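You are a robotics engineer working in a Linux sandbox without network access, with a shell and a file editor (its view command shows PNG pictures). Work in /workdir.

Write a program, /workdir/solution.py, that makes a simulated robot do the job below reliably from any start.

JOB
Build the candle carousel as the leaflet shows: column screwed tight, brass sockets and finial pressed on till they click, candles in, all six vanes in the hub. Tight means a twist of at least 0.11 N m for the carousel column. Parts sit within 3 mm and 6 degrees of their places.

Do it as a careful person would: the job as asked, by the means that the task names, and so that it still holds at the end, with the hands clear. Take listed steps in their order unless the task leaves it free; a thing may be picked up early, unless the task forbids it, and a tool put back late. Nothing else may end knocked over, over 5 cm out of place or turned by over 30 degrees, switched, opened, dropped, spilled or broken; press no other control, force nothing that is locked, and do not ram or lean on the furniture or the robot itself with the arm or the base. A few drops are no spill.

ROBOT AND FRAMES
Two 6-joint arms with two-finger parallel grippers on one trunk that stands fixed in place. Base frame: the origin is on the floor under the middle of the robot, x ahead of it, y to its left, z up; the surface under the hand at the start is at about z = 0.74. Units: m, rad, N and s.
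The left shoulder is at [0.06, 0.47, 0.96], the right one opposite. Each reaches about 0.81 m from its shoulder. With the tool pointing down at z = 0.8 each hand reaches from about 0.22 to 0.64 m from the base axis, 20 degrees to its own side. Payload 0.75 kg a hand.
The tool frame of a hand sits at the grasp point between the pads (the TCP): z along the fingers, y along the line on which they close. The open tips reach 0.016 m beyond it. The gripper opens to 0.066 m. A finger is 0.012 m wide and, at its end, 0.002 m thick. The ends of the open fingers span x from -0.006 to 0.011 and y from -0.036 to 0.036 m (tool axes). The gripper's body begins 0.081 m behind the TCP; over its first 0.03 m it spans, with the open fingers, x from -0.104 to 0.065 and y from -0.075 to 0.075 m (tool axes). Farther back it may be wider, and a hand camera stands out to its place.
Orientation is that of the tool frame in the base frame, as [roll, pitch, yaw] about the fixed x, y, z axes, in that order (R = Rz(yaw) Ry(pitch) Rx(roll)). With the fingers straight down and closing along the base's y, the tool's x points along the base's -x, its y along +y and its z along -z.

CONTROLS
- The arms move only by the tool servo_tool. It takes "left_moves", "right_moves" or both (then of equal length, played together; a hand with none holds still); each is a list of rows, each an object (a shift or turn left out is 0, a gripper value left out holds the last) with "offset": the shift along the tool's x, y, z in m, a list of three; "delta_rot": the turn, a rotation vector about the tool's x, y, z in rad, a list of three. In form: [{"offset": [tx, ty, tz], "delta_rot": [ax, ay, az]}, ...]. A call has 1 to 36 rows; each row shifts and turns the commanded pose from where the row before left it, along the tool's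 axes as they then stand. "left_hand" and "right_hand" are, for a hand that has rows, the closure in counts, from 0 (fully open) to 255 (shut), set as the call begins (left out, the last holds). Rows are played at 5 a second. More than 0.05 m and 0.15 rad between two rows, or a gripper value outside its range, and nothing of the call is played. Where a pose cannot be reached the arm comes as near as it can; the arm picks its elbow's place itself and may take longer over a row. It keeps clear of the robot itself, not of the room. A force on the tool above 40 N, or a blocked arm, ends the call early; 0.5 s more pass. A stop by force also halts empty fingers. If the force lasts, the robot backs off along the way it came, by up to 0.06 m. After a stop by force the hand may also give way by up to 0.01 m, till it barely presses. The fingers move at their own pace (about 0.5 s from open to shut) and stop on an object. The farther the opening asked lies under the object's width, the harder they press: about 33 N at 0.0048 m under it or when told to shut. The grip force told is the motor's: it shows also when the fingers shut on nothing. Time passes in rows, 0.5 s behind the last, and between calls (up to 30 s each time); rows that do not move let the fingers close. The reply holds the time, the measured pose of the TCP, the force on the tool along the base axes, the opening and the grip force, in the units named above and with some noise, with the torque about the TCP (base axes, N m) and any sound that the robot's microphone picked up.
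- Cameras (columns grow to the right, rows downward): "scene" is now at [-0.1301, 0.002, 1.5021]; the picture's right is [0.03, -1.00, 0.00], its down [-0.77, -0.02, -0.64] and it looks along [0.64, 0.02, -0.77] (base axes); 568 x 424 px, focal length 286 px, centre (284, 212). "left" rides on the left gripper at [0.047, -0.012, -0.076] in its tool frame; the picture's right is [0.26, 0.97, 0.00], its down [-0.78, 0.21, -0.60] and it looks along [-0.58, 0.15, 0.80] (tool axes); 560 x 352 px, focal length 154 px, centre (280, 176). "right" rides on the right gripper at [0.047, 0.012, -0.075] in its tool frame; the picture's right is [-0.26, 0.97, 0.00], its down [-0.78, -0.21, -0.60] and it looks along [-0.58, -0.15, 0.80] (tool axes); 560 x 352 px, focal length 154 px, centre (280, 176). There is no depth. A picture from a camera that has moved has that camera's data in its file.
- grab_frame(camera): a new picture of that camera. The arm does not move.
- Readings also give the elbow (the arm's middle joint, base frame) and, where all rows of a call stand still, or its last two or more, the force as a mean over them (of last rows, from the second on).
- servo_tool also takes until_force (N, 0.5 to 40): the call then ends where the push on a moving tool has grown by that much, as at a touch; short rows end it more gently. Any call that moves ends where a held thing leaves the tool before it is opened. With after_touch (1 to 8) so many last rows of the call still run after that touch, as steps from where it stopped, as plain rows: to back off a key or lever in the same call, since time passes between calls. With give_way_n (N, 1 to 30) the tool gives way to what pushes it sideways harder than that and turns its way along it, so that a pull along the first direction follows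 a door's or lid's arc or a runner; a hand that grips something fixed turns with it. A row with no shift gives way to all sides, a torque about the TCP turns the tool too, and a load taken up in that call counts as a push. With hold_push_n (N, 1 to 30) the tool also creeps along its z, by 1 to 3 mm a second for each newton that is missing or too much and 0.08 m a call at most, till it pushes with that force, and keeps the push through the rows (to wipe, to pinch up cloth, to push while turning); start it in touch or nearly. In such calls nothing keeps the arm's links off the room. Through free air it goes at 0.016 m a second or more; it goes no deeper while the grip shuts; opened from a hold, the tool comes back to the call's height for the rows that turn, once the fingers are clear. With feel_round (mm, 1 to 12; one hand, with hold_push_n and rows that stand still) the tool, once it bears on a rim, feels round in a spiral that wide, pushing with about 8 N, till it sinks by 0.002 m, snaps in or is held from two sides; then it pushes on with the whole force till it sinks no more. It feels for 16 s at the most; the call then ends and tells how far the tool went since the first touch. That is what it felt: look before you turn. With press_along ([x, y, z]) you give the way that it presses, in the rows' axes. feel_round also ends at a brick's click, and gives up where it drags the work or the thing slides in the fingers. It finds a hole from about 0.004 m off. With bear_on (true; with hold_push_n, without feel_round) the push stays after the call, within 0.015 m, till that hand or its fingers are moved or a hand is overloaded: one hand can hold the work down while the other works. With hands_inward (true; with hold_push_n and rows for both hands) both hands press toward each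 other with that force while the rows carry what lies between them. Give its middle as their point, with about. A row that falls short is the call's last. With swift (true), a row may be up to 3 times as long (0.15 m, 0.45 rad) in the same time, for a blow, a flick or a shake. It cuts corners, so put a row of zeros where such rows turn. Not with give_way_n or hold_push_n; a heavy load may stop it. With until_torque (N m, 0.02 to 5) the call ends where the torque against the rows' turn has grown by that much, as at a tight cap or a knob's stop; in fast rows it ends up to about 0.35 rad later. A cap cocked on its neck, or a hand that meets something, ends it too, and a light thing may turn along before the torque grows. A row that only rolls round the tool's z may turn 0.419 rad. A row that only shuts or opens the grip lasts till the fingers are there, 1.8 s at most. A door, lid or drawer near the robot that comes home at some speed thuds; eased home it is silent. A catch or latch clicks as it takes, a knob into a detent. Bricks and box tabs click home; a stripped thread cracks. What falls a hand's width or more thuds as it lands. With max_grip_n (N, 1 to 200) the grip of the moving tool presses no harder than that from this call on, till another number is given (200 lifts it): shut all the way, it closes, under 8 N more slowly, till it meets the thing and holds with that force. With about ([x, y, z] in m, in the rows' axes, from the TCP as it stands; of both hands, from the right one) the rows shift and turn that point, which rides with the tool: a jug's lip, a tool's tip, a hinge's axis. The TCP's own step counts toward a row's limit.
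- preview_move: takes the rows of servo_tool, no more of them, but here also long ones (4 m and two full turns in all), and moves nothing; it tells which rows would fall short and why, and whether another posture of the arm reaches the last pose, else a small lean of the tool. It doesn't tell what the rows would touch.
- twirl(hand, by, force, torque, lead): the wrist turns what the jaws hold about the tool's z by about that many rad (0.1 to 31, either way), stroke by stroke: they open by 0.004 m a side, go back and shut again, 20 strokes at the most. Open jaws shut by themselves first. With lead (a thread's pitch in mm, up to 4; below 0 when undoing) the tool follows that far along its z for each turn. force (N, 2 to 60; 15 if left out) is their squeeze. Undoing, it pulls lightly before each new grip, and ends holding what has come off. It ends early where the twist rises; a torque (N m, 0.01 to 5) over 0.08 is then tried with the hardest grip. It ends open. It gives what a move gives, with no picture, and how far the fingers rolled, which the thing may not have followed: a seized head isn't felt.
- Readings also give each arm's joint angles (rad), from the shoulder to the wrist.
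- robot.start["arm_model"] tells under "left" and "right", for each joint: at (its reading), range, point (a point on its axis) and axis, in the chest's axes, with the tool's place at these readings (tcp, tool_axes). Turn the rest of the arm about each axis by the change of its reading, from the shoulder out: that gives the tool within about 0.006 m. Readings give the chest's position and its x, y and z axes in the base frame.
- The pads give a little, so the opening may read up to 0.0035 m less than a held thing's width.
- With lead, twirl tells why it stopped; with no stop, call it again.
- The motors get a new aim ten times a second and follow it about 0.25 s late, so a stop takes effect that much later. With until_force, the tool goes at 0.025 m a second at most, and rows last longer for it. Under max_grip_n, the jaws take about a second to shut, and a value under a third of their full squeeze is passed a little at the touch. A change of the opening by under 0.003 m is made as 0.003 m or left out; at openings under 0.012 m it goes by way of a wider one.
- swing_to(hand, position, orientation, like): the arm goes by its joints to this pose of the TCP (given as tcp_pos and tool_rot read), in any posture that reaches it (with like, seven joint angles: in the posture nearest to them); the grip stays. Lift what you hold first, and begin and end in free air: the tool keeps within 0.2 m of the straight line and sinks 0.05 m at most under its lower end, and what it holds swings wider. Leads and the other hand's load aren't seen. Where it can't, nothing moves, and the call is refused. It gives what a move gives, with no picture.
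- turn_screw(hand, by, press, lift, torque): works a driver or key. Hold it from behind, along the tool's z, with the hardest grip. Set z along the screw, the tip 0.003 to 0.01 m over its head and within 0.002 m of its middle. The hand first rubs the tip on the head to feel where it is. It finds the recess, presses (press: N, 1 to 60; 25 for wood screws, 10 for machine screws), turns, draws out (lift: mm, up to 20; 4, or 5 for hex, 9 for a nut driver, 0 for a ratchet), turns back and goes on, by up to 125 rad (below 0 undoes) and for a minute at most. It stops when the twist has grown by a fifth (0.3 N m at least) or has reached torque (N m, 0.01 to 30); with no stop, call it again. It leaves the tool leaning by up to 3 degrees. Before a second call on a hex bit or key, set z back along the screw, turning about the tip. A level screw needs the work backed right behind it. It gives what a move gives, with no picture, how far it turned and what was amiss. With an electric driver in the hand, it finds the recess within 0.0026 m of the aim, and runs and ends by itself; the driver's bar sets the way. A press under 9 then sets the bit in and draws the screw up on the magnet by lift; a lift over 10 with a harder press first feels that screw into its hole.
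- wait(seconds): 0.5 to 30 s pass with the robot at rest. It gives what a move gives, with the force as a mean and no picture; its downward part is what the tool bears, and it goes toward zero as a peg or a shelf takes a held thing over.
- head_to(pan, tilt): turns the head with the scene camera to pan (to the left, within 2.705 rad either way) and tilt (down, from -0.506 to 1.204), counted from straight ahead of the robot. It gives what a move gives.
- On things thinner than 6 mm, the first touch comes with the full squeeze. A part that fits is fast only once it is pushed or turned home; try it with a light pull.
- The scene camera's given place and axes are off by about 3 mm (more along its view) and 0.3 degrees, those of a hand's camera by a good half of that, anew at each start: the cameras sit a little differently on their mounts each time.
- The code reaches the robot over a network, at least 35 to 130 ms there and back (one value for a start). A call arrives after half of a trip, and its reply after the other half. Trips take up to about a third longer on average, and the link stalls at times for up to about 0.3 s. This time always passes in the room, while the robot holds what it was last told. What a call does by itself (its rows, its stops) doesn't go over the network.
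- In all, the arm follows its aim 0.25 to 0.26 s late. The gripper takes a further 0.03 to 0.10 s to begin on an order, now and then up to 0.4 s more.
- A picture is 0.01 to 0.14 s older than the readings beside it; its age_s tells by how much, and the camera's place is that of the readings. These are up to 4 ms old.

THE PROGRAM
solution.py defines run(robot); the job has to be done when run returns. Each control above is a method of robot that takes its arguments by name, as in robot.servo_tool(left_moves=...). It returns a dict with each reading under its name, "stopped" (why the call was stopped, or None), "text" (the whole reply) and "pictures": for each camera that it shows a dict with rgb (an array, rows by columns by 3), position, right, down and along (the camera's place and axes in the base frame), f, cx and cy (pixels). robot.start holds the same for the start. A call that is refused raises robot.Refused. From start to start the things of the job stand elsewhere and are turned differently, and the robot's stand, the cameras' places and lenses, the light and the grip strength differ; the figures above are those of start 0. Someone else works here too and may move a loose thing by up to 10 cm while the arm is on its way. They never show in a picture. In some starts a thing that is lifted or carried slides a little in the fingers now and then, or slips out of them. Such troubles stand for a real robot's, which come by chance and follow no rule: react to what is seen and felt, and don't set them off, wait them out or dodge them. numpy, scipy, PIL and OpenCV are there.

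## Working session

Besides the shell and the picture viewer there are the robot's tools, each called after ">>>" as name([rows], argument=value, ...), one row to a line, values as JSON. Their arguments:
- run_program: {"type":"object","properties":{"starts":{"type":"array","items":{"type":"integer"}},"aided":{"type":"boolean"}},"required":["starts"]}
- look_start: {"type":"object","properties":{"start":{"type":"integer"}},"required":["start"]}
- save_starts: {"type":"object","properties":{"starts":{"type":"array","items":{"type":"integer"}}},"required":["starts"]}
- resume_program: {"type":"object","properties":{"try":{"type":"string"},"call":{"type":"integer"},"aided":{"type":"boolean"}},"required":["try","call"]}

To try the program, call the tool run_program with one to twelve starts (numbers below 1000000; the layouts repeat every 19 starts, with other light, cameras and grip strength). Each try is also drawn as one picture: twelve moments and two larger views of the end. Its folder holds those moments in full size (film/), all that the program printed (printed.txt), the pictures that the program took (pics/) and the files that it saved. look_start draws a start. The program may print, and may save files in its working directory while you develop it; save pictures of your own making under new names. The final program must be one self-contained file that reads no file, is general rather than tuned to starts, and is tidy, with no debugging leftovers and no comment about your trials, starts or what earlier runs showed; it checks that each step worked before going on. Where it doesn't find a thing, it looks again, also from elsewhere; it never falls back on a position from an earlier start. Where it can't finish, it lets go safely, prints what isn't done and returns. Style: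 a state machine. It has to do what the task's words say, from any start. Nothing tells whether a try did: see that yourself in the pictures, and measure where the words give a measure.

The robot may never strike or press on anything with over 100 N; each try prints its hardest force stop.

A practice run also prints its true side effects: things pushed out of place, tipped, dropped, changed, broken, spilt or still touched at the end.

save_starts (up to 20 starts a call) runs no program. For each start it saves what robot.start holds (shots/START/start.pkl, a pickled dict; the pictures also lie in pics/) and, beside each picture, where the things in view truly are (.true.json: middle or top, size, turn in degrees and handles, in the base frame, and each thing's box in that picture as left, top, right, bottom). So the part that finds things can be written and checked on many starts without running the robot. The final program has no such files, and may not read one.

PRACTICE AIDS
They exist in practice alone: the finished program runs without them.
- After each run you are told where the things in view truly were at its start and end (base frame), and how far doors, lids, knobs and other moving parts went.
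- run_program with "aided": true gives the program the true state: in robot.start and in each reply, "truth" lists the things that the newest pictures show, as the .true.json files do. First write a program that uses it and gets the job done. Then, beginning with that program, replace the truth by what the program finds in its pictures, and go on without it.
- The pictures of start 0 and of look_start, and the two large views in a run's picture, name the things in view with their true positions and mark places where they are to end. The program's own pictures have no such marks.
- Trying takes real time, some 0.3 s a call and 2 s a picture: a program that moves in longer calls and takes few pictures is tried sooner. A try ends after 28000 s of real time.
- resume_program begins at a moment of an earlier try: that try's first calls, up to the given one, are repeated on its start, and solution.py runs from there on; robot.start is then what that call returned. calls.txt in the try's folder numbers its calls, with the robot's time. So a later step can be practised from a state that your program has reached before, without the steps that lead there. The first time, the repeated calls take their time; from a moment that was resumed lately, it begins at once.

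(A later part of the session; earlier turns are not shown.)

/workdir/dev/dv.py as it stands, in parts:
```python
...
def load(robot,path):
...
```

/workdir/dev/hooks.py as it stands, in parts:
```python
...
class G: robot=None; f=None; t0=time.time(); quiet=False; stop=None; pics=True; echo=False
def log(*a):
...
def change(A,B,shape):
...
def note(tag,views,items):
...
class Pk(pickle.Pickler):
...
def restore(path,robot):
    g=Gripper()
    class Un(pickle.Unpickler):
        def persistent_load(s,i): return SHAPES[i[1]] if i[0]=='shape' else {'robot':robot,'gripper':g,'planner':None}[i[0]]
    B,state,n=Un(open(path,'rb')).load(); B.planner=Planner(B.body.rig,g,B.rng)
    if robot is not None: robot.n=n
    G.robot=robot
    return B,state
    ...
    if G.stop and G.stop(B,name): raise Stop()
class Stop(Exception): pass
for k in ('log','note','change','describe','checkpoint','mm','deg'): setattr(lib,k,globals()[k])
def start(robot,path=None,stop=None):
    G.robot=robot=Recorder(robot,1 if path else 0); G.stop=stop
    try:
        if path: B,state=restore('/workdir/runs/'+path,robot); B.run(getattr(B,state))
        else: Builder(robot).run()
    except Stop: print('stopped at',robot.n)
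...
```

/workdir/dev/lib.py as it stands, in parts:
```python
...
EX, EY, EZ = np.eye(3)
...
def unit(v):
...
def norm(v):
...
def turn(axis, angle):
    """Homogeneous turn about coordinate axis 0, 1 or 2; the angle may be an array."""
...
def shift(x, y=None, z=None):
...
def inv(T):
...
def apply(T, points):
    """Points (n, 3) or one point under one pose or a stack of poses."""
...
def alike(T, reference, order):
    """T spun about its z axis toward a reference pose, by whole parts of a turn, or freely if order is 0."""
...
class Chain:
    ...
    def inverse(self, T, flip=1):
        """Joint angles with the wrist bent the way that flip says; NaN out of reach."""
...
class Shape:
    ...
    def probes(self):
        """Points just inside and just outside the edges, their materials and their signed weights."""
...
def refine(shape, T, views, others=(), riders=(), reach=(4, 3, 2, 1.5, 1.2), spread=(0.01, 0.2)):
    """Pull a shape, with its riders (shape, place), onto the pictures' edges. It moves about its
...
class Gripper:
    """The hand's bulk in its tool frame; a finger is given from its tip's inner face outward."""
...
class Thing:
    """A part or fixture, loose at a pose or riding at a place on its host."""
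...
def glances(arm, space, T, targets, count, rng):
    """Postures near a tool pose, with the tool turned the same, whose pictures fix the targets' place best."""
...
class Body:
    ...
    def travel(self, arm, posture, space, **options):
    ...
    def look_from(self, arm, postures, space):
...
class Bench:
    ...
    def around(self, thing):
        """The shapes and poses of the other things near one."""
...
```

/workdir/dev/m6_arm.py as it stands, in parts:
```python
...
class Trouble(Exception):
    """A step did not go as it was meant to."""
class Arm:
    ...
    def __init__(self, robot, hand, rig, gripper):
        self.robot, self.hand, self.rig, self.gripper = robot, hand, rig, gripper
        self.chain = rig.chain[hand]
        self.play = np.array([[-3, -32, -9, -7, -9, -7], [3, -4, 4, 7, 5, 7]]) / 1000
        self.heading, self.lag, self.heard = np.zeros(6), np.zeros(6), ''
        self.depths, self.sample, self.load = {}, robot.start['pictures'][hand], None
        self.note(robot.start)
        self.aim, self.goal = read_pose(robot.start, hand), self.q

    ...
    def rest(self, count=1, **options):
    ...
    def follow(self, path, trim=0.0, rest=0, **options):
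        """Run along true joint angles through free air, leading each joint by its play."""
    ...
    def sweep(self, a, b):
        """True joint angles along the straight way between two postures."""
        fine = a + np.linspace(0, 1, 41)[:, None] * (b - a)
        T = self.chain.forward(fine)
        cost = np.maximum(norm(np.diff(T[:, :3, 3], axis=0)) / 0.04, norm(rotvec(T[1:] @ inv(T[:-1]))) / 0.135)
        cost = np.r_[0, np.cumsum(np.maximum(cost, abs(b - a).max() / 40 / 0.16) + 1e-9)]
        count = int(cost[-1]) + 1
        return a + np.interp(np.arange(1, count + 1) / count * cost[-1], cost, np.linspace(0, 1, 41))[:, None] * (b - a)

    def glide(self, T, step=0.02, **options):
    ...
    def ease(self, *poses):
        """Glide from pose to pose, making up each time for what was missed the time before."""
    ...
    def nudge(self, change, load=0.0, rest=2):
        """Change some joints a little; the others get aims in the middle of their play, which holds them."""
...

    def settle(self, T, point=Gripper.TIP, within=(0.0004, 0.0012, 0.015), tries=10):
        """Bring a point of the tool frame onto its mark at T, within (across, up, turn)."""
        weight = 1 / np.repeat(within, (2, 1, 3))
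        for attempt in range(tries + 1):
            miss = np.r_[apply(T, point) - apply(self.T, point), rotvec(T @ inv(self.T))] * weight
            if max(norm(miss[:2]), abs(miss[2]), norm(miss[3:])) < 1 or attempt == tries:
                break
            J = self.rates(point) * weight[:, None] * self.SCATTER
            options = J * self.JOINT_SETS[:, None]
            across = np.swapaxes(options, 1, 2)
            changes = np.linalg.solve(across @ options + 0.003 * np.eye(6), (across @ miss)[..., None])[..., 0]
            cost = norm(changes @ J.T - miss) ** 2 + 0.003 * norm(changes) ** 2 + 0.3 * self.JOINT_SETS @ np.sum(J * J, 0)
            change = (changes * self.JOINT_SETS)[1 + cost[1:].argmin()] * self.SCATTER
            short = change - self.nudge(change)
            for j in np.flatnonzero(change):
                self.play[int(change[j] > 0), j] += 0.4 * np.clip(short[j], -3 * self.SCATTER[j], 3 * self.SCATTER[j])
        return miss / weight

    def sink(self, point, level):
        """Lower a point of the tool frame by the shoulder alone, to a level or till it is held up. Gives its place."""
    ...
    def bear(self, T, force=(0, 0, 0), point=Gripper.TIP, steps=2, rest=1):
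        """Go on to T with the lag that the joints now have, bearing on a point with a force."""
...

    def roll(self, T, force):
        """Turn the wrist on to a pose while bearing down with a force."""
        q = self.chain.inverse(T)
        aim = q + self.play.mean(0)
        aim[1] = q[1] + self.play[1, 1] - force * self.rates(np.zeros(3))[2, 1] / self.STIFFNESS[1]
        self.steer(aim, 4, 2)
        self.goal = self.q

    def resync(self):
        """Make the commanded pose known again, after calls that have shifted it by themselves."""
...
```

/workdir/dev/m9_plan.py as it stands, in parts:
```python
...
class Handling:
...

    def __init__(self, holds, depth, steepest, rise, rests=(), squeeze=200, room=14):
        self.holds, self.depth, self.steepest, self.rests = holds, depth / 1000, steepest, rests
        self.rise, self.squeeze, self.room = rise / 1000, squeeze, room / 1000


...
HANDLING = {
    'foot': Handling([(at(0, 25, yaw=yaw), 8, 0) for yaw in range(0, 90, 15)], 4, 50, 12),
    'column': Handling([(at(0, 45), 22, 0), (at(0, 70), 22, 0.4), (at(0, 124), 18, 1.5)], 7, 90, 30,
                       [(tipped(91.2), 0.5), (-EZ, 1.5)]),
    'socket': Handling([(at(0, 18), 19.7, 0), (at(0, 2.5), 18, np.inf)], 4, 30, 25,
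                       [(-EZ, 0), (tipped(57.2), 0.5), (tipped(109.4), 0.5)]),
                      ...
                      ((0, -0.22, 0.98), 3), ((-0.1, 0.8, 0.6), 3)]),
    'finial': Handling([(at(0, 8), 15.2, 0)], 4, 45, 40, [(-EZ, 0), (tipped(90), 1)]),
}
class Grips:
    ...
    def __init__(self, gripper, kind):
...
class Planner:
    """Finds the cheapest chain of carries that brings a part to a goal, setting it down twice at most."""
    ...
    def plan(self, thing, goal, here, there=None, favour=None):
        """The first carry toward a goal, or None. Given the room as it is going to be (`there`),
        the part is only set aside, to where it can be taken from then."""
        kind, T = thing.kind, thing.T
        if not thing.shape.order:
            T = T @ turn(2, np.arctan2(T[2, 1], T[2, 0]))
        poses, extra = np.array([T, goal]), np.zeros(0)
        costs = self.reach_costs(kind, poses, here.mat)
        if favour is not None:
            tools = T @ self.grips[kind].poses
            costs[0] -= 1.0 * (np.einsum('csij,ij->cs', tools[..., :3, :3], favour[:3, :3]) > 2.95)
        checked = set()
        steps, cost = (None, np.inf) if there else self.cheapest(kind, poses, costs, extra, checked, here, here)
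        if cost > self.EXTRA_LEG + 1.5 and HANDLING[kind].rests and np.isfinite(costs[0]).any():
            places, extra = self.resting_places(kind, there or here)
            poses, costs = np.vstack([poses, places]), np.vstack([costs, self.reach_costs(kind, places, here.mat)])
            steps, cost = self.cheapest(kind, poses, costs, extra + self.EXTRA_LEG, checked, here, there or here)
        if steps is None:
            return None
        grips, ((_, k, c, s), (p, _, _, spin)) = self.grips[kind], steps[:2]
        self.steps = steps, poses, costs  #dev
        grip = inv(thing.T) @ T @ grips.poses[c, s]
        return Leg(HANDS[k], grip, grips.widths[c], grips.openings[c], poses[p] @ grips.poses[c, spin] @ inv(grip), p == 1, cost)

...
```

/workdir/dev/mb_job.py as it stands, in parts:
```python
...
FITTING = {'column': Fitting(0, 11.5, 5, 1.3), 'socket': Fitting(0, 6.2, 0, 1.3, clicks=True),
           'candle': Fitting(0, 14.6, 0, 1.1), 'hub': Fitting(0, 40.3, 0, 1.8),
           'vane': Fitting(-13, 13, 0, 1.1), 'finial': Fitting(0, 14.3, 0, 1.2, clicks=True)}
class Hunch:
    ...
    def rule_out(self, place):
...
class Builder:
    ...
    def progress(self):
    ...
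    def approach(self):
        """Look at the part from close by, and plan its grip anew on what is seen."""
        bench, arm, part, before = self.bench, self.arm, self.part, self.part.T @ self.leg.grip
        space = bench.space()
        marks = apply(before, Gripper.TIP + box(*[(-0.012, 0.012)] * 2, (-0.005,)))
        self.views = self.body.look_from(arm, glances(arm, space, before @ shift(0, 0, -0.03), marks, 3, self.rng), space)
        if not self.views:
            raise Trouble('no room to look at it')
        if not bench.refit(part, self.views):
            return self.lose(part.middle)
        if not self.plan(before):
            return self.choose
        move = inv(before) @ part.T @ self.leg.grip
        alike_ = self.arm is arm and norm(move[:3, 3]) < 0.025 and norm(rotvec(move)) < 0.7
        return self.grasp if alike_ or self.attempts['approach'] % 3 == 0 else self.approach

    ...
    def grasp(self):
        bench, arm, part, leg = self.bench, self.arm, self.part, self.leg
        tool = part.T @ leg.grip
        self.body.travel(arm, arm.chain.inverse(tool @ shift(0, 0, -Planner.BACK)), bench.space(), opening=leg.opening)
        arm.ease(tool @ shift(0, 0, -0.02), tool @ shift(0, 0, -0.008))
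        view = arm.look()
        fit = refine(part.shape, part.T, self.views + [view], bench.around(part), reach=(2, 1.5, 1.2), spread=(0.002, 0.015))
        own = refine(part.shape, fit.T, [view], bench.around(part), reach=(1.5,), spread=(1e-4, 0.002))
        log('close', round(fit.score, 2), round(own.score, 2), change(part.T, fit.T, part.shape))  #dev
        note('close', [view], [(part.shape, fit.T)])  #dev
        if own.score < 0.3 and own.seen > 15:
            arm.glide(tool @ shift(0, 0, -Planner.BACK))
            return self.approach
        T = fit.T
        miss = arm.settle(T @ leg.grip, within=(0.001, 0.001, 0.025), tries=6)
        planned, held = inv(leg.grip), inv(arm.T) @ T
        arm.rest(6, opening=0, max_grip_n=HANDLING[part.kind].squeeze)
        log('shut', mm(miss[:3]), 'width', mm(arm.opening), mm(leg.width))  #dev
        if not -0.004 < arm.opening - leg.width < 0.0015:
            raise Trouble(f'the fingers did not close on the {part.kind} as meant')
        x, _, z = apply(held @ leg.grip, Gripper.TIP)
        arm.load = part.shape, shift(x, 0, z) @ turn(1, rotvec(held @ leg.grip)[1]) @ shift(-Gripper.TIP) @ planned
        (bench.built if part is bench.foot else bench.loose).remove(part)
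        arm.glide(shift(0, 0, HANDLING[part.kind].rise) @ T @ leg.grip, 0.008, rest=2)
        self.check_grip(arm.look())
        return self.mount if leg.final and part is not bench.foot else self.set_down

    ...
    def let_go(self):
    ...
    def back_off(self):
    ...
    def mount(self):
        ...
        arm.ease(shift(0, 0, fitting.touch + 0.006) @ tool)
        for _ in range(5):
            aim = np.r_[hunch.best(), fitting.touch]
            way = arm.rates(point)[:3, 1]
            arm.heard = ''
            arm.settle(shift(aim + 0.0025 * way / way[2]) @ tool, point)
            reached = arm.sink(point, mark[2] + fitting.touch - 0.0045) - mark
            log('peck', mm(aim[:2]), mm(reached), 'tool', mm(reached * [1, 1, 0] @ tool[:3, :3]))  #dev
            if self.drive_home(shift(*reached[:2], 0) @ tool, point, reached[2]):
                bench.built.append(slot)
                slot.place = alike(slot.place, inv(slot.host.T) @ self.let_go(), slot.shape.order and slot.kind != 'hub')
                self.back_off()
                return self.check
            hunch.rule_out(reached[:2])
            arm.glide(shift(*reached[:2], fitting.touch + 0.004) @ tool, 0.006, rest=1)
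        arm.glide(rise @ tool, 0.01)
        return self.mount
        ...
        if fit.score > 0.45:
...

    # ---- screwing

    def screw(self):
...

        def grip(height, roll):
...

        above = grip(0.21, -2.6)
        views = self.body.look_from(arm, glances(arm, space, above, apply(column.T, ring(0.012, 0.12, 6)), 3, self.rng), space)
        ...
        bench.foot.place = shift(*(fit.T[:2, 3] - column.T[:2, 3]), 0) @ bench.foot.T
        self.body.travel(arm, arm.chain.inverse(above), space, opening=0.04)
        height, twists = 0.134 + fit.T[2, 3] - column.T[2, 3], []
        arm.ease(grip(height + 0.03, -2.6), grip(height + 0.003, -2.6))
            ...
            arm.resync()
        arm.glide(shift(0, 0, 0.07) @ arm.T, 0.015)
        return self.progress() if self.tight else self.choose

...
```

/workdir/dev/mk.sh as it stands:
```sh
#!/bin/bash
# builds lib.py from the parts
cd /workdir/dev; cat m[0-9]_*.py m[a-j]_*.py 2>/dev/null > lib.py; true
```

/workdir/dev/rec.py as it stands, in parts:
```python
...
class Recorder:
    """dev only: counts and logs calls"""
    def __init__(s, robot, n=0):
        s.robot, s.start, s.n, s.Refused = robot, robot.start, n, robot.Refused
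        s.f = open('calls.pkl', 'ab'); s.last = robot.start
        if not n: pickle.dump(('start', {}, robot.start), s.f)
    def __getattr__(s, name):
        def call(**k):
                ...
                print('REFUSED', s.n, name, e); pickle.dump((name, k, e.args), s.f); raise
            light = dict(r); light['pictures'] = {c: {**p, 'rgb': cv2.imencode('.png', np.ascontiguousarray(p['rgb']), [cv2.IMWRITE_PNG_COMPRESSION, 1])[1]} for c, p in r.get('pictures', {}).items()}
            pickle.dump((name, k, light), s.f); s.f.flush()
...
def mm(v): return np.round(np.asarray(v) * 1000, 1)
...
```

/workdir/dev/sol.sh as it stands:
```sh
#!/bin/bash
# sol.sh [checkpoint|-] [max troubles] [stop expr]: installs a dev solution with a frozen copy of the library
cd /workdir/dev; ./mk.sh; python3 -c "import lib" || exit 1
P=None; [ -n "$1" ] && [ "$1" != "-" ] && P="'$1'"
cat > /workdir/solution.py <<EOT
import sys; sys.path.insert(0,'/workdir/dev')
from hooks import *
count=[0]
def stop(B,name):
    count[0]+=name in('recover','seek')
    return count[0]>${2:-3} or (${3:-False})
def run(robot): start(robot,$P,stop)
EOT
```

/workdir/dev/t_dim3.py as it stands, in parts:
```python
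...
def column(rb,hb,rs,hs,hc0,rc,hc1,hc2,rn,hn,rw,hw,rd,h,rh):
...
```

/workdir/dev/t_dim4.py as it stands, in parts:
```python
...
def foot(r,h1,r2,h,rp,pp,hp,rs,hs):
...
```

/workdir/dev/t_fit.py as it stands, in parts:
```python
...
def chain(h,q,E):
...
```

```bash
cd /workdir/dev
python3 - <<'E'
import re
def sub(f,a,b,n=1):
    s=open(f).read(); assert a in s,(f,a); open(f,'w').write(s.replace(a,b,n))
sub('m6_arm.py',"self.depths, self.sample, self.load = {}, robot.start['pictures'][hand], None","self.depths, self.sample, self.load, self.pace = {}, robot.start['pictures'][hand], None, 1.0")
sub('m6_arm.py',"cost = np.r_[0, np.cumsum(np.maximum(cost, abs(b - a).max() / 40 / 0.16) + 1e-9)]","cost = np.r_[0, np.cumsum(np.maximum(cost, abs(b - a).max() / 40 / 0.16) + 1e-9)] / (self.pace if self.load else 1)")
sub('m6_arm.py',"within=(0.0004, 0.0012, 0.015), tries=10):","within=(0.0004, 0.0012, 0.015), tries=14):")
sub('m6_arm.py',"norm(miss[3:])) < 1 or attempt == tries:","norm(miss[3:])) < 1 + 0.1 * attempt or attempt == tries:")
sub('m6_arm.py','''    def roll(self, T, force):''','''    def press(self, axis, forces):
        """Press down harder and harder, keeping the fingertips over a point, till something snaps."""
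        T = self.T
        for force in forces:
            if not self.heard:
                drift = apply(self.T, Gripper.TIP) - axis
                T = shift(*(-0.6 * drift[:2]), self.T[2, 3] - T[2, 3]) @ T
                self.bear(T, -force * EZ, rest=2)
                log('press', force, mm(apply(self.T, Gripper.TIP) - axis), self.force, self.heard)  #dev

    def roll(self, T, force):''')
sub('m9_plan.py',"def __init__(self, holds, depth, steepest, rise, rests=(), squeeze=200, room=14):","def __init__(self, holds, depth, steepest, rise, rests=(), squeeze=200, room=14, pace=1.0):")
sub('m9_plan.py',"self.rise, self.squeeze, self.room = rise / 1000, squeeze, room / 1000","self.rise, self.squeeze, self.room, self.pace = rise / 1000, squeeze, room / 1000, pace")
sub('m9_plan.py',"range(0, 90, 15)], 4, 50, 12),","range(0, 90, 15)], 4, 50, 24, pace=0.25),")
sub('m9_plan.py',"18, np.inf)], 4, 30, 25,","18, np.inf)], 4, 10, 25,")
sub('m9_plan.py',"15.2, 0)], 4, 45, 40,","15.2, 0)], 4, 10, 40,")
sub('m9_plan.py','''            tools = T @ self.grips[kind].poses
            costs[0] -= 1.0 * (np.einsum('csij,ij->cs', tools[..., :3, :3], favour[:3, :3]) > 2.95)''','''            costs[0] -= favour((T @ self.grips[kind].poses)[..., :3, :3])''')
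f='mb_job.py'
sub(f,"if not self.plan(before):","if not self.plan(lambda axes: np.sum(axes * before[:3, :3], (-1, -2)) > 2.95):")
sub(f,"        (bench.built if part is bench.foot else bench.loose).remove(part)\n","        arm.pace = HANDLING[part.kind].pace\n        (bench.built if part is bench.foot else bench.loose).remove(part)\n")
s=open(f).read()
a=s.index("            if self.drive_home("); b=s.index("    # ---- screwing")
s=s[:a]+'''            if self.drive_home(shift(*reached[:2], 0) @ tool, point, reached[2], apply(tool, Gripper.TIP)):
                bench.built.append(slot)
                slot.place = alike(slot.place, inv(slot.host.T) @ self.let_go(), slot.shape.order and slot.kind != 'hub')
                self.back_off()
                return self.check
            hunch.rule_out(reached[:2])
            arm.glide(shift(*reached[:2], fitting.touch + 0.004) @ tool, 0.006, rest=1)
        arm.glide(rise @ tool, 0.01)
        return self.mount

    def drive_home(self, tool, point, height, axis):
        """Take a part that has come down this far on to its seat; false if it has not found its way."""
        arm, fitting = self.arm, FITTING[self.slot.kind]
        seat = apply(tool, point)[2]
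        if fitting.touch > 0.008:
            if height > fitting.touch - 0.003:
                return False
            while height > fitting.rest + 0.007:
                level = max(height - 0.008, fitting.rest + 0.004)
                arm.settle(shift(0, 0, level) @ tool, point, (0.001, 0.002, 0.03), tries=2)
                height = apply(arm.T, point)[2] - seat
                log('slide', mm(level), mm(apply(arm.T, point) - apply(tool, point)), arm.force)  #dev
                if height > level + 0.005:
                    break
            height = arm.sink(point, seat + fitting.rest - 0.001)[2] - seat
            log('sunk', mm(height), arm.force)  #dev
        if not fitting.clicks:
            return height < fitting.touch - 0.006
        arm.press(axis, (5, 10, 15))
        if apply(arm.T, point)[2] - seat > fitting.touch - 0.002 and not arm.heard:
            return False
        arm.press(axis, (20, 25, 29, 33))
        return True

    def check(self):
        """See that the part stays in its place with the fingers off."""
        bench, arm, slot, fitting = self.bench, self.arm, self.slot, FITTING[self.slot.kind]
        space = bench.space()
        views = self.body.look_from(arm, glances(arm, space, arm.T, apply(slot.T, slot.shape.probes[0][::6]), 2, self.rng), space)
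        expected = shift(0, 0, fitting.rest) @ slot.T
        fit = refine(slot.shape, expected, views, bench.around(slot), reach=(5, 4, 3, 2, 1.5, 1.2), spread=(0.004, 0.08))
        log('check', slot.kind, round(fit.score, 2), round(fit.seen), change(expected, fit.T, slot.shape), arm.heard, truth(slot))  #dev
        note('check', views, [(slot.shape, fit.T)])  #dev
        if slot.kind == 'hub':
            slot.place = alike(slot.place, inv(slot.host.T) @ fit.T, 0)
        off = fit.T[:3, 3] - expected[:3, 3]
        if arm.heard and fitting.clicks:
            return self.progress()
        if fit.score > 0.3 and norm(off[:2]) < 0.004:
            self.part = Thing(slot.kind, fit.T)
            return self.reseat if (fitting.clicks or off[2] > 0.002) and self.attempts['reseat'] < 4 else self.progress()
        bench.built.remove(slot)
        if fit.score > 0.45:
            bench.loose.append(Thing(slot.kind, fit.T))
        self.last_seen = slot.middle
        return self.choose

    def reseat(self):
        """Take hold again of a part that sits high or askew in its place, and press it home."""
        slot, fitting, lean = self.slot, FITTING[self.slot.kind], unit(self.part.T[:3, 2] * [1, 1, 0])
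        space, T = self.bench.space(slot), shift(0, 0, self.part.T[2, 3] - slot.T[2, 3]) @ slot.T
        leg = self.leg = self.planner.plan(Thing(slot.kind, T), slot.T, space, favour=lambda axes: 2 * abs(axes[..., 1] @ lean))
        if not (leg and leg.final):
            raise Trouble(f'no room to press the {slot.kind}')
        arm, tool = self.body.arms[leg.hand], T @ leg.grip
        self.arm, arm.heard = arm, ''
        self.body.travel(arm, arm.chain.inverse(tool @ shift(0, 0, -Planner.BACK)), self.bench.space(), opening=leg.opening)
        arm.ease(tool @ shift(0, 0, -0.02), tool @ shift(0, 0, -0.008))
        arm.settle(tool, within=(0.0006, 0.001, 0.02))
        arm.rest(8, opening=0, max_grip_n=4)
        log('reseat', mm(arm.opening), abs(tool[:3, 1] @ lean), truth(slot))  #dev
        arm.press(apply(tool, Gripper.TIP), (5, 10, 15, 20, 25, 29, 33) if fitting.clicks else (4, 8))
        arm.nudge(np.zeros(6), rest=1)
        arm.rest(4, opening=leg.opening, max_grip_n=200)
        self.back_off()
        return self.check

'''+s[b:]
a=s.index("        height, twists = 0.134"); b=s.index("        arm.glide(shift(0, 0, 0.07) @ arm.T")
s=s[:a]+'''        height, twists = 0.11 + fit.T[2, 3] - column.T[2, 3], [0.03]
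        arm.ease(grip(height + 0.05, -2.6), grip(height + 0.025, -2.6), grip(height + 0.003, -2.6))
        for stroke in range(9):
            arm.settle(grip(height, -2.6), np.zeros(3), (0.0007, 0.002, 0.02))
            arm.rest(5, opening=0, max_grip_n=200)
            if not 0.018 < arm.opening < 0.029:
                raise Trouble('the fingers did not close on the column')
            roll, high = -2.6, 0
            while roll < 2.79 and high < 3:
                roll = min(2.8, roll + (0.25 if high else 0.6 if stroke > 2 else 1.35))
                height = arm.T[2, 3] - column.T[2, 3]
                arm.roll(grip(height, roll), 6)
                twist = (arm.reply[arm.hand + '_wrist_torque'][2] + arm.rest()[arm.hand + '_wrist_torque'][2]) / 2
                high = high + 1 if twist > min(np.median(twists), 0.05) + 0.12 else 0
                twists.append(twist)
            log('stroke', stroke, mm(height), mm(arm.opening), mm(arm.T[:2, 3] - column.T[:2, 3]), np.round(twists[-9:], 2))  #dev
            arm.nudge(np.zeros(6), rest=1)
            arm.rest(3, opening=0.044)
            self.tight = high == 3
            if self.tight:
                break
            height = max(0.11, height)
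            arm.follow(arm.sweep(arm.goal, arm.chain.inverse(grip(height + 0.002, -2.6))))
            arm.resync()
'''+s[b:]
s=s.replace("arm.glide(shift(0, 0, 0.07) @ arm.T, 0.015)","arm.glide(shift(0, 0, 0.1) @ arm.T, 0.015)").replace("space, opening=0.04)","space, opening=0.046)").replace("above = grip(0.21, -2.6)","above = grip(0.215, -2.6)")
open(f,'w').write(s)
sub('hooks.py',"class Stop(Exception): pass\nfor k in ('log',",'''class Stop(Exception): pass
def truth(thing):
    L=[t for t in getattr(G.robot,'truth',None) or [] if thing.kind in t['name'].split()[-1]]
    if not L: return ''
    t=min(L,key=lambda t:norm(np.array(t['centre'])-thing.middle))
    return f"TRUE d{mm(np.array(t['centre'])-thing.middle)} tilt {t['tilt']}"
for k in ('truth','log',''')
sub('hooks.py',"    B,state,n=Un(open(path,'rb')).load();","    B,state,n=Un(open(path,'rb')).load(); [a.__dict__.setdefault('pace',1.0) for a in B.body.arms.values()];")
sub('rec.py',"            light = dict(r);","            if r.get('truth'): s.truth = r['truth']\n            light = dict(r);")
sub('rec.py',"s.last = robot.start\n","s.last = robot.start; s.truth = None\n")
E
./mk.sh; cat > /workdir/solution.py <<'E'
import sys; sys.path.insert(0,'/workdir/dev')
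from hooks import *
def run(robot):
    G.robot=robot=Recorder(robot,1); G.echo=True
    B,state=restore('/workdir/runs/028_start8/s/0324_mount.pkl',robot)
    arm=B.arm; arm.note(robot.start); arm.resync(); arm.rest(4,opening=0.034); arm.load=None
    B.bench.built.append(B.slot); B.back_off(); B.bench.foot.place=shift(.0017,-.0012,-.0005)@B.bench.foot.T@turn(2,-0.016)
    G.stop=lambda B,name: name in('choose','recover')
    try: B.run(B.check)
    except Stop: pass
E
```

```text
(no output)
```

>>> resume_program(try="028_start8", call=350, aided=true)

```text
start 8: the program ran to its end; ended at 561 s after 26 calls; force stops 0; side effects: none; picture: runs/031_start8/film.png
truly, at the start (base frame, m): carousel foot middle [0.559, 0.143, 0.766], turned -90.0 degrees; chime candle middle [0.396, -0.186, 0.79], turned -90.0 degrees; chime candle middle [0.466, -0.186, 0.79], turned -90.0 degrees; chime candle middle [0.536, -0.187, 0.79], turned -90.0 degrees; chime candle middle [0.606, -0.187, 0.79], turned -90.0 degrees; fan hub middle [0.401, -0.003, 0.761], turned -65.0 degrees; fan vane middle [0.349, 0.491, 0.751], turned 43.0 degrees; fan vane middle [0.42, 0.389, 0.764], turned 0.0 degrees; fan vane middle [0.31, 0.251, 0.746], turned -97.0 degrees; fan vane middle [0.576, 0.463, 0.764], turned 0.0 degrees; fan vane middle [0.575, 0.388, 0.764], turned 0.0 degrees; fan vane middle [0.575, 0.313, 0.764], turned 0.0 degrees; carousel column middle [0.549, -0.348, 0.754], turned -81.0 degrees; candle socket middle [0.512, -0.017, 0.763], turned -48.0 degrees; candle socket middle [0.605, -0.148, 0.763], turned 99.0 degrees; candle socket middle [0.4, -0.297, 0.753], turned 122.0 degrees
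truly, at the end (base frame, m): carousel foot middle [0.45, 0.16, 0.766], turned -129.0 degrees; chime candle middle [0.396, -0.186, 0.79], turned -90.0 degrees; chime candle middle [0.466, -0.186, 0.79], turned -90.0 degrees; chime candle middle [0.536, -0.187, 0.79], turned -90.0 degrees; chime candle middle [0.606, -0.187, 0.79], turned -90.0 degrees; fan hub middle [0.402, -0.003, 0.761], turned -65.0 degrees; fan vane middle [0.349, 0.492, 0.751], turned 43.0 degrees; fan vane middle [0.421, 0.389, 0.764], turned 0.0 degrees; fan vane middle [0.31, 0.251, 0.746], turned -97.0 degrees; fan vane middle [0.575, 0.313, 0.764], turned 0.0 degrees; carousel column middle [0.45, 0.16, 0.86], turned -39.0 degrees; candle socket middle [0.511, 0.166, 0.782], turned -83.0 degrees; candle socket middle [0.606, -0.148, 0.763], turned 99.0 degrees; candle socket middle [0.4, -0.297, 0.753], turned 122.0 degrees; candle socket middle [0.351, -0.202, 0.763], turned -37.0 degrees; brass finial middle [0.401, -0.109, 0.759], turned 99.0 degrees
327 == check socket 11s
331 check socket 0.59 178 d[-0.2 1.1 1.8] r[-6.7 0.7 0. ] TRUE d[4.4 6.5 3.4] tilt 9
331 == reseat socket 13s
338 reseat 18.9 0.5177097998355692 TRUE d[5.4 5.5 3.4] tilt 5
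339 press 5 [-1. -0.3 0.9] [3.96 -2.93 1.06] 
340 press 10 [-1. -0.2 0.8] [-0.4  0.04 2.88] 
341 press 15 [-1.9 0.1 -1.8] [-0.04 -0.06 5.45] 
342 press 20 [-2.1 0.1 -2.5] [2.15 -2.62 11.69] 
343   [343 servo_tool t=552.5] heard: snap
343 press 25 [-2. -0. -3.9] [-2.94 0.62 16.13] snap
346 == check socket 52s
350 check socket 0.59 195 d[-0.7 3.4 0.6] r[5.  1.9 -0. ] snap TRUE d[3.4 5.5 2.4] tilt 1
350 == choose socket 55s
```

```bash
cd /workdir/dev; ./sol.sh - 4 "G.robot.n>1700"; free -m | head -2; (sleep 900; ps -eo rss,etime,time,cmd --sort=-rss | head -8 | cut -c1-100 > /tmp/mem.txt; free -m >> /tmp/mem.txt) > /dev/null 2>&1 &
```

```text
               total        used        free      shared  buff/cache   available
Mem:            3984         401        3558          13         249        3583
```

>>> run_program(starts=[0,2,3,5,8,10], aided=true)

```text
start 0: the program ran to its end; ended at 1440 s after 970 calls; force stops 3, the hardest at 41 N; side effects: cc cup1 is still touched; picture: runs/032_start0/film.png
truly, at the start (base frame, m): carousel foot middle [0.553, 0.13, 0.766], turned -90.0 degrees; chime candle middle [0.393, -0.2, 0.79], turned -90.0 degrees; chime candle middle [0.463, -0.2, 0.79], turned -90.0 degrees; chime candle middle [0.533, -0.2, 0.79], turned -90.0 degrees; chime candle middle [0.603, -0.2, 0.79], turned -90.0 degrees; fan hub middle [0.371, 0.096, 0.761], turned -13.0 degrees; fan vane middle [0.365, 0.188, 0.753], turned 10.0 degrees; fan vane middle [0.413, 0.375, 0.764], turned 0.0 degrees; fan vane middle [0.413, 0.3, 0.764], turned 0.0 degrees; fan vane middle [0.568, 0.45, 0.764], turned 0.0 degrees; fan vane middle [0.568, 0.375, 0.764], turned 0.0 degrees; fan vane middle [0.568, 0.3, 0.764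], turned 0.0 degrees; carousel column middle [0.429, -0.077, 0.765], turned -164.0 degrees; candle socket middle [0.359, -0.102, 0.763], turned -11.0 degrees; candle socket middle [0.314, -0.26, 0.753], turned -86.0 degrees; candle socket middle [0.564, -0.067, 0.763], turned 2.0 degrees
truly, at the end (base frame, m): carousel foot middle [0.424, 0.146, 0.766], turned 173.0 degrees; chime candle middle [0.394, -0.2, 0.79], turned -90.0 degrees; chime candle middle [0.464, -0.201, 0.79], turned -90.0 degrees; chime candle middle [0.534, -0.201, 0.79], turned -90.0 degrees; chime candle middle [0.604, -0.201, 0.79], turned -90.0 degrees; fan hub middle [0.435, 0.451, 0.761], turned 51.0 degrees; fan vane middle [0.488, 0.248, 0.757], turned -14.0 degrees; fan vane middle [0.414, 0.375, 0.764], turned 0.0 degrees; fan vane middle [0.414, 0.299, 0.764], turned 0.0 degrees; fan vane middle [0.569, 0.45, 0.764], turned 0.0 degrees; fan vane middle [0.569, 0.375, 0.764], turned 0.0 degrees; fan vane middle [0.569, 0.3, 0.764], turned 0.0 degrees; carousel column middle [0.424, 0.146, 0.86], turned 0.0 degrees; candle socket middle [0.425, 0.086, 0.781], turned -24.0 degrees; candle socket middle [0.417, 0.211, 0.782], turned 28.0 degrees; candle socket middle [0.486, 0.15, 0.781], turned 115.0 degrees
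reseat: no room to press the socket
reseat: no room to press the socket
mount: stopped in row 4 (left hand): the force on the tool passed its limit at 40 N (the readings are from after the stop); the commanded pose is now the measured one
mount: stopped in row 4 (left hand): the force on the tool passed its limit at 41 N (the readings are from after the stop); the commanded pose is now the measured one
mount: stopped in row 3 (left hand): the force on the tool passed its limit at 41 N (the readings are from after the stop); the commanded pose is now the measured one
stopped at 970
calls 970 2049s cpu 104s

start 2: the program ran to its end; ended at 1837 s after 1130 calls; force stops 1, the hardest at 51 N; side effects: cc candle1 is still touched; picture: runs/032_start2/film.png
truly, at the start (base frame, m): carousel foot middle [0.503, 0.044, 0.766], turned -90.0 degrees; chime candle middle [0.342, -0.285, 0.79], turned -90.0 degrees; chime candle middle [0.412, -0.285, 0.79], turned -90.0 degrees; chime candle middle [0.482, -0.285, 0.79], turned -90.0 degrees; chime candle middle [0.552, -0.286, 0.79], turned -90.0 degrees; fan hub middle [0.327, -0.056, 0.761], turned -5.0 degrees; fan vane middle [0.441, 0.498, 0.746], turned -10.0 degrees; fan vane middle [0.364, 0.29, 0.764], turned 0.0 degrees; fan vane middle [0.303, 0.138, 0.753], turned -37.0 degrees; fan vane middle [0.337, 0.418, 0.753], turned -154.0 degrees; fan vane middle [0.519, 0.289, 0.764], turned 0.0 degrees; fan vane middle [0.519, 0.214, 0.764], turned 0.0 degrees; carousel column middle [0.592, -0.082, 0.764], turned 150.0 degrees; candle socket middle [0.656, -0.231, 0.753], turned -114.0 degrees; candle socket middle [0.293, -0.129, 0.763], turned 177.0 degrees; candle socket middle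 [0.328, -0.184, 0.763], turned -109.0 degrees
truly, at the end (base frame, m): carousel foot middle [0.419, -0.124, 0.766], turned -174.0 degrees; chime candle middle [0.342, -0.284, 0.79], turned -90.0 degrees; chime candle middle [0.243, -0.655, 1.054], turned 145.0 degrees; chime candle middle [0.482, -0.285, 0.79], turned -90.0 degrees; chime candle middle [0.552, -0.285, 0.79], turned -90.0 degrees; fan hub middle [0.344, 0.015, 0.761], turned 13.0 degrees; fan vane middle [0.441, 0.498, 0.746], turned -10.0 degrees; fan vane middle [0.365, 0.291, 0.764], turned 0.0 degrees; fan vane middle [0.304, 0.138, 0.753], turned -37.0 degrees; fan vane middle [0.337, 0.418, 0.753], turned -154.0 degrees; fan vane middle [0.52, 0.29, 0.764], turned 0.0 degrees; fan vane middle [0.52, 0.215, 0.764], turned 0.0 degrees; carousel column middle [0.419, -0.124, 0.86], turned -23.0 degrees; candle socket middle [0.38, -0.173, 0.782], turned 82.0 degrees; candle socket middle [0.48, -0.126, 0.781], turned 94.0 degrees; candle socket middle [0.419, -0.061, 0.781], turned 109.0 degrees
reseat: no room to press the socket
recover: a pose is out of reach
recover: a pose is out of reach
mount: stopped in row 4 (right hand): the force on the tool passed its limit at 51 N (the readings are from after the stop); the commanded pose is now the measured one
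Not done: candle, candle, candle, candle, hub, vane, vane, vane, vane, vane, vane, finial
calls 1130 2327s cpu 126s

start 3: the program ran to its end; ended at 1647 s after 992 calls; force stops 1, the hardest at 40 N; side effects: cc candle1 is still touched; picture: runs/032_start3/film.png
truly, at the start (base frame, m): carousel foot middle [0.548, 0.017, 0.766], turned -89.0 degrees; chime candle middle [0.392, -0.315, 0.79], turned -89.0 degrees; chime candle middle [0.462, -0.314, 0.79], turned -89.0 degrees; chime candle middle [0.532, -0.313, 0.79], turned -89.0 degrees; chime candle middle [0.602, -0.312, 0.79], turned -89.0 degrees; fan hub middle [0.41, -0.368, 0.761], turned 177.0 degrees; fan vane middle [0.335, 0.435, 0.748], turned -126.0 degrees; fan vane middle [0.405, 0.261, 0.764], turned 1.0 degrees; fan vane middle [0.406, 0.185, 0.764], turned 1.0 degrees; fan vane middle [0.546, 0.379, 0.753], turned -64.0 degrees; fan vane middle [0.56, 0.263, 0.764], turned 1.0 degrees; fan vane middle [0.561, 0.188, 0.764], turned 1.0 degrees; carousel column middle [0.592, -0.177, 0.764], turned 3.0 degrees; candle socket middle [0.394, -0.19, 0.763], turned -93.0 degrees; candle socket middle [0.323, -0.214, 0.755], turned -133.0 degrees; candle socket middle [0.543, -0.353, 0.763], turned -78.0 degrees
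truly, at the end (base frame, m): carousel foot middle [0.442, -0.145, 0.766], turned 164.0 degrees; chime candle middle [0.393, -0.314, 0.79], turned -89.0 degrees; chime candle middle [0.237, -0.664, 1.05], turned -159.0 degrees; chime candle middle [0.533, -0.312, 0.79], turned -89.0 degrees; chime candle middle [0.603, -0.311, 0.79], turned -89.0 degrees; fan hub middle [0.411, -0.368, 0.761], turned 177.0 degrees; fan vane middle [0.333, 0.436, 0.748], turned -127.0 degrees; fan vane middle [0.405, 0.261, 0.764], turned 1.0 degrees; fan vane middle [0.406, 0.186, 0.764], turned 1.0 degrees; fan vane middle [0.546, 0.379, 0.753], turned -64.0 degrees; fan vane middle [0.56, 0.263, 0.764], turned 1.0 degrees; fan vane middle [0.561, 0.188, 0.764], turned 1.0 degrees; carousel column middle [0.442, -0.145, 0.86], turned -116.0 degrees; candle socket middle [0.444, -0.084, 0.781], turned 45.0 degrees; candle socket middle [0.388, -0.174, 0.782], turned -83.0 degrees; candle socket middle [0.472, -0.2, 0.784], turned -87.0 degrees
reseat: no room to press the socket
reseat: no room to press the socket
mount: stopped in row 3 (right hand): the force on the tool passed its limit at 40 N (the readings are from after the stop); the commanded pose is now the measured one
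reseat: no room to press the socket
Not done: candle, candle, candle, candle, hub, vane, vane, vane, vane, vane, vane, finial
calls 992 2167s cpu 110s

start 5: the program ran to its end; ended at 1292 s after 830 calls; force stops 4, the hardest at 47 N; side effects: cc cup1 is still touched; cc column is still touched; picture: runs/032_start5/film.png
truly, at the start (base frame, m): carousel foot middle [0.553, 0.03, 0.766], turned -90.0 degrees; chime candle middle [0.393, -0.3, 0.79], turned -90.0 degrees; chime candle middle [0.463, -0.3, 0.79], turned -90.0 degrees; chime candle middle [0.533, -0.3, 0.79], turned -90.0 degrees; chime candle middle [0.603, -0.3, 0.79], turned -90.0 degrees; fan hub middle [0.517, -0.219, 0.761], turned 114.0 degrees; fan vane middle [0.413, 0.35, 0.764], turned 0.0 degrees; fan vane middle [0.413, 0.275, 0.764], turned 0.0 degrees; fan vane middle [0.358, 0.176, 0.756], turned 15.0 degrees; fan vane middle [0.565, 0.427, 0.75], turned -177.0 degrees; fan vane middle [0.412, 0.46, 0.746], turned 141.0 degrees; fan vane middle [0.568, 0.2, 0.764], turned 0.0 degrees; carousel column middle [0.34, -0.17, 0.762], turned 84.0 degrees; candle socket middle [0.307, 0.059, 0.753], turned -150.0 degrees; candle socket middle [0.657, -0.377, 0.753], turned 171.0 degrees; candle socket middle [0.559, -0.132, 0.763], turned -15.0 degrees
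truly, at the end (base frame, m): carousel foot middle [0.42, -0.145, 0.766], turned 74.0 degrees; chime candle middle [0.394, -0.299, 0.79], turned -90.0 degrees; chime candle middle [0.464, -0.299, 0.79], turned -90.0 degrees; chime candle middle [0.534, -0.299, 0.79], turned -90.0 degrees; chime candle middle [0.604, -0.299, 0.79], turned -90.0 degrees; fan vane middle [0.414, 0.351, 0.764], turned 0.0 degrees; fan vane middle [0.414, 0.276, 0.764], turned 0.0 degrees; fan vane middle [0.359, 0.174, 0.756], turned 14.0 degrees; fan vane middle [0.565, 0.429, 0.75], turned 179.0 degrees; fan vane middle [0.412, 0.46, 0.746], turned 141.0 degrees; fan vane middle [0.569, 0.201, 0.764], turned 0.0 degrees; carousel column middle [0.42, -0.145, 0.86], turned 40.0 degrees; candle socket middle [0.417, -0.207, 0.782], turned 88.0 degrees; candle socket middle [0.354, -0.147, 0.782], turned 143.0 degrees; candle socket middle [0.423, -0.087, 0.782], turned -95.0 degrees; candle socket middle [0.482, -0.151, 0.781], turned 68.0 degrees
reseat: no room to press the socket
mount: stopped in row 4 (right hand): the force on the tool passed its limit at 47 N (the readings are from after the stop); the commanded pose is now the measured one
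mount: stopped in row 3 (right hand): the force on the tool passed its limit at 40 N (the readings are from after the stop); the commanded pose is now the measured one
reseat: stopped in row 4 (right hand): the force on the tool passed its limit at 40 N (the readings are from after the stop); the commanded pose is now the measured one
mount: stopped in row 3 (right hand): the force on the tool passed its limit at 40 N (the readings are from after the stop); the commanded pose is now the measured one
stopped at 830
calls 830 1728s cpu 93s

start 8: the program ran to its end; ended at 848 s after 560 calls; force stops 2, the hardest at 42 N; side effects: none; picture: runs/032_start8/film.png
truly, at the start (base frame, m): carousel foot middle [0.559, 0.143, 0.766], turned -90.0 degrees; chime candle middle [0.396, -0.186, 0.79], turned -90.0 degrees; chime candle middle [0.466, -0.186, 0.79], turned -90.0 degrees; chime candle middle [0.536, -0.187, 0.79], turned -90.0 degrees; chime candle middle [0.606, -0.187, 0.79], turned -90.0 degrees; fan hub middle [0.401, -0.003, 0.761], turned -65.0 degrees; fan vane middle [0.349, 0.491, 0.751], turned 43.0 degrees; fan vane middle [0.42, 0.389, 0.764], turned 0.0 degrees; fan vane middle [0.31, 0.251, 0.746], turned -97.0 degrees; fan vane middle [0.576, 0.463, 0.764], turned 0.0 degrees; fan vane middle [0.575, 0.388, 0.764], turned 0.0 degrees; fan vane middle [0.575, 0.313, 0.764], turned 0.0 degrees; carousel column middle [0.549, -0.348, 0.754], turned -81.0 degrees; candle socket middle [0.512, -0.017, 0.763], turned -48.0 degrees; candle socket middle [0.605, -0.148, 0.763], turned 99.0 degrees; candle socket middle [0.4, -0.297, 0.753], turned 122.0 degrees
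truly, at the end (base frame, m): carousel foot middle [0.454, 0.15, 0.766], turned -97.0 degrees; chime candle middle [0.396, -0.186, 0.79], turned -90.0 degrees; chime candle middle [0.466, -0.186, 0.79], turned -90.0 degrees; chime candle middle [0.536, -0.187, 0.79], turned -90.0 degrees; chime candle middle [0.606, -0.187, 0.79], turned -90.0 degrees; fan hub middle [0.402, -0.003, 0.761], turned -65.0 degrees; fan vane middle [0.349, 0.492, 0.751], turned 43.0 degrees; fan vane middle [0.421, 0.389, 0.764], turned 0.0 degrees; fan vane middle [0.31, 0.251, 0.746], turned -97.0 degrees; fan vane middle [0.576, 0.463, 0.764], turned 0.0 degrees; fan vane middle [0.576, 0.388, 0.764], turned 0.0 degrees; fan vane middle [0.575, 0.313, 0.764], turned 0.0 degrees; carousel column middle [0.454, 0.15, 0.86], turned -78.0 degrees; candle socket middle [0.463, 0.087, 0.781], turned -145.0 degrees; candle socket middle [0.606, -0.148, 0.763], turned 99.0 degrees; candle socket middle [0.4, -0.297, 0.753], turned 122.0 degrees
grasp: the fingers did not close on the socket as meant
grasp: the fingers did not close on the socket as meant
mount: stopped in row 4 (left hand): the force on the tool passed its limit at 40 N (the readings are from after the stop); the commanded pose is now the measured one
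mount: stopped in row 4 (left hand): the force on the tool passed its limit at 42 N (the readings are from after the stop); the commanded pose is now the measured one
reseat: no room to press the socket
stopped at 560
calls 560 1195s cpu 96s

start 10: the program ran to its end; ended at 1806 s after 1116 calls; force stops 0; side effects: cc candle2 is still touched; picture: runs/032_start10/film.png
truly, at the start (base frame, m): carousel foot middle [0.493, 0.079, 0.766], turned -88.0 degrees; chime candle middle [0.344, -0.256, 0.79], turned -88.0 degrees; chime candle middle [0.414, -0.254, 0.79], turned -88.0 degrees; chime candle middle [0.484, -0.251, 0.79], turned -88.0 degrees; chime candle middle [0.554, -0.249, 0.79], turned -88.0 degrees; fan hub middle [0.34, 0.135, 0.761], turned -12.0 degrees; fan vane middle [0.342, 0.394, 0.764], turned 2.0 degrees; fan vane middle [0.345, 0.32, 0.764], turned 2.0 degrees; fan vane middle [0.347, 0.244, 0.764], turned 2.0 degrees; fan vane middle [0.582, 0.393, 0.751], turned 152.0 degrees; fan vane middle [0.5, 0.325, 0.764], turned 2.0 degrees; fan vane middle [0.502, 0.25, 0.764], turned 2.0 degrees; carousel column middle [0.4, -0.33, 0.755], turned 166.0 degrees; candle socket middle [0.32, -0.293, 0.763], turned 81.0 degrees; candle socket middle [0.561, -0.338, 0.753], turned 4.0 degrees; candle socket middle [0.332, 0.039, 0.763], turned 14.0 degrees
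truly, at the end (base frame, m): carousel foot middle [0.356, -0.109, 0.766], turned 168.0 degrees; chime candle middle [0.417, -0.108, 0.819], turned 47.0 degrees; chime candle middle [0.349, -0.047, 0.819], turned 2.0 degrees; chime candle middle [0.247, -0.657, 1.041], turned -121.0 degrees; chime candle middle [0.554, -0.249, 0.79], turned -88.0 degrees; fan hub middle [0.34, 0.135, 0.761], turned -12.0 degrees; fan vane middle [0.343, 0.395, 0.764], turned 2.0 degrees; fan vane middle [0.345, 0.32, 0.764], turned 2.0 degrees; fan vane middle [0.348, 0.245, 0.764], turned 2.0 degrees; fan vane middle [0.582, 0.394, 0.751], turned 152.0 degrees; fan vane middle [0.5, 0.325, 0.764], turned 2.0 degrees; fan vane middle [0.503, 0.25, 0.764], turned 2.0 degrees; carousel column middle [0.356, -0.109, 0.86], turned 104.0 degrees; candle socket middle [0.293, -0.114, 0.781], turned 65.0 degrees; candle socket middle [0.361, -0.173, 0.781], turned 58.0 degrees; candle socket middle [0.417, -0.108, 0.781], turned 145.0 degrees
reseat: no room to press the socket
reseat: no room to press the socket
reseat: no room to press the socket
Not done: candle, candle, hub, vane, vane, vane, vane, vane, vane, finial
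calls 1116 2356s cpu 145s
```

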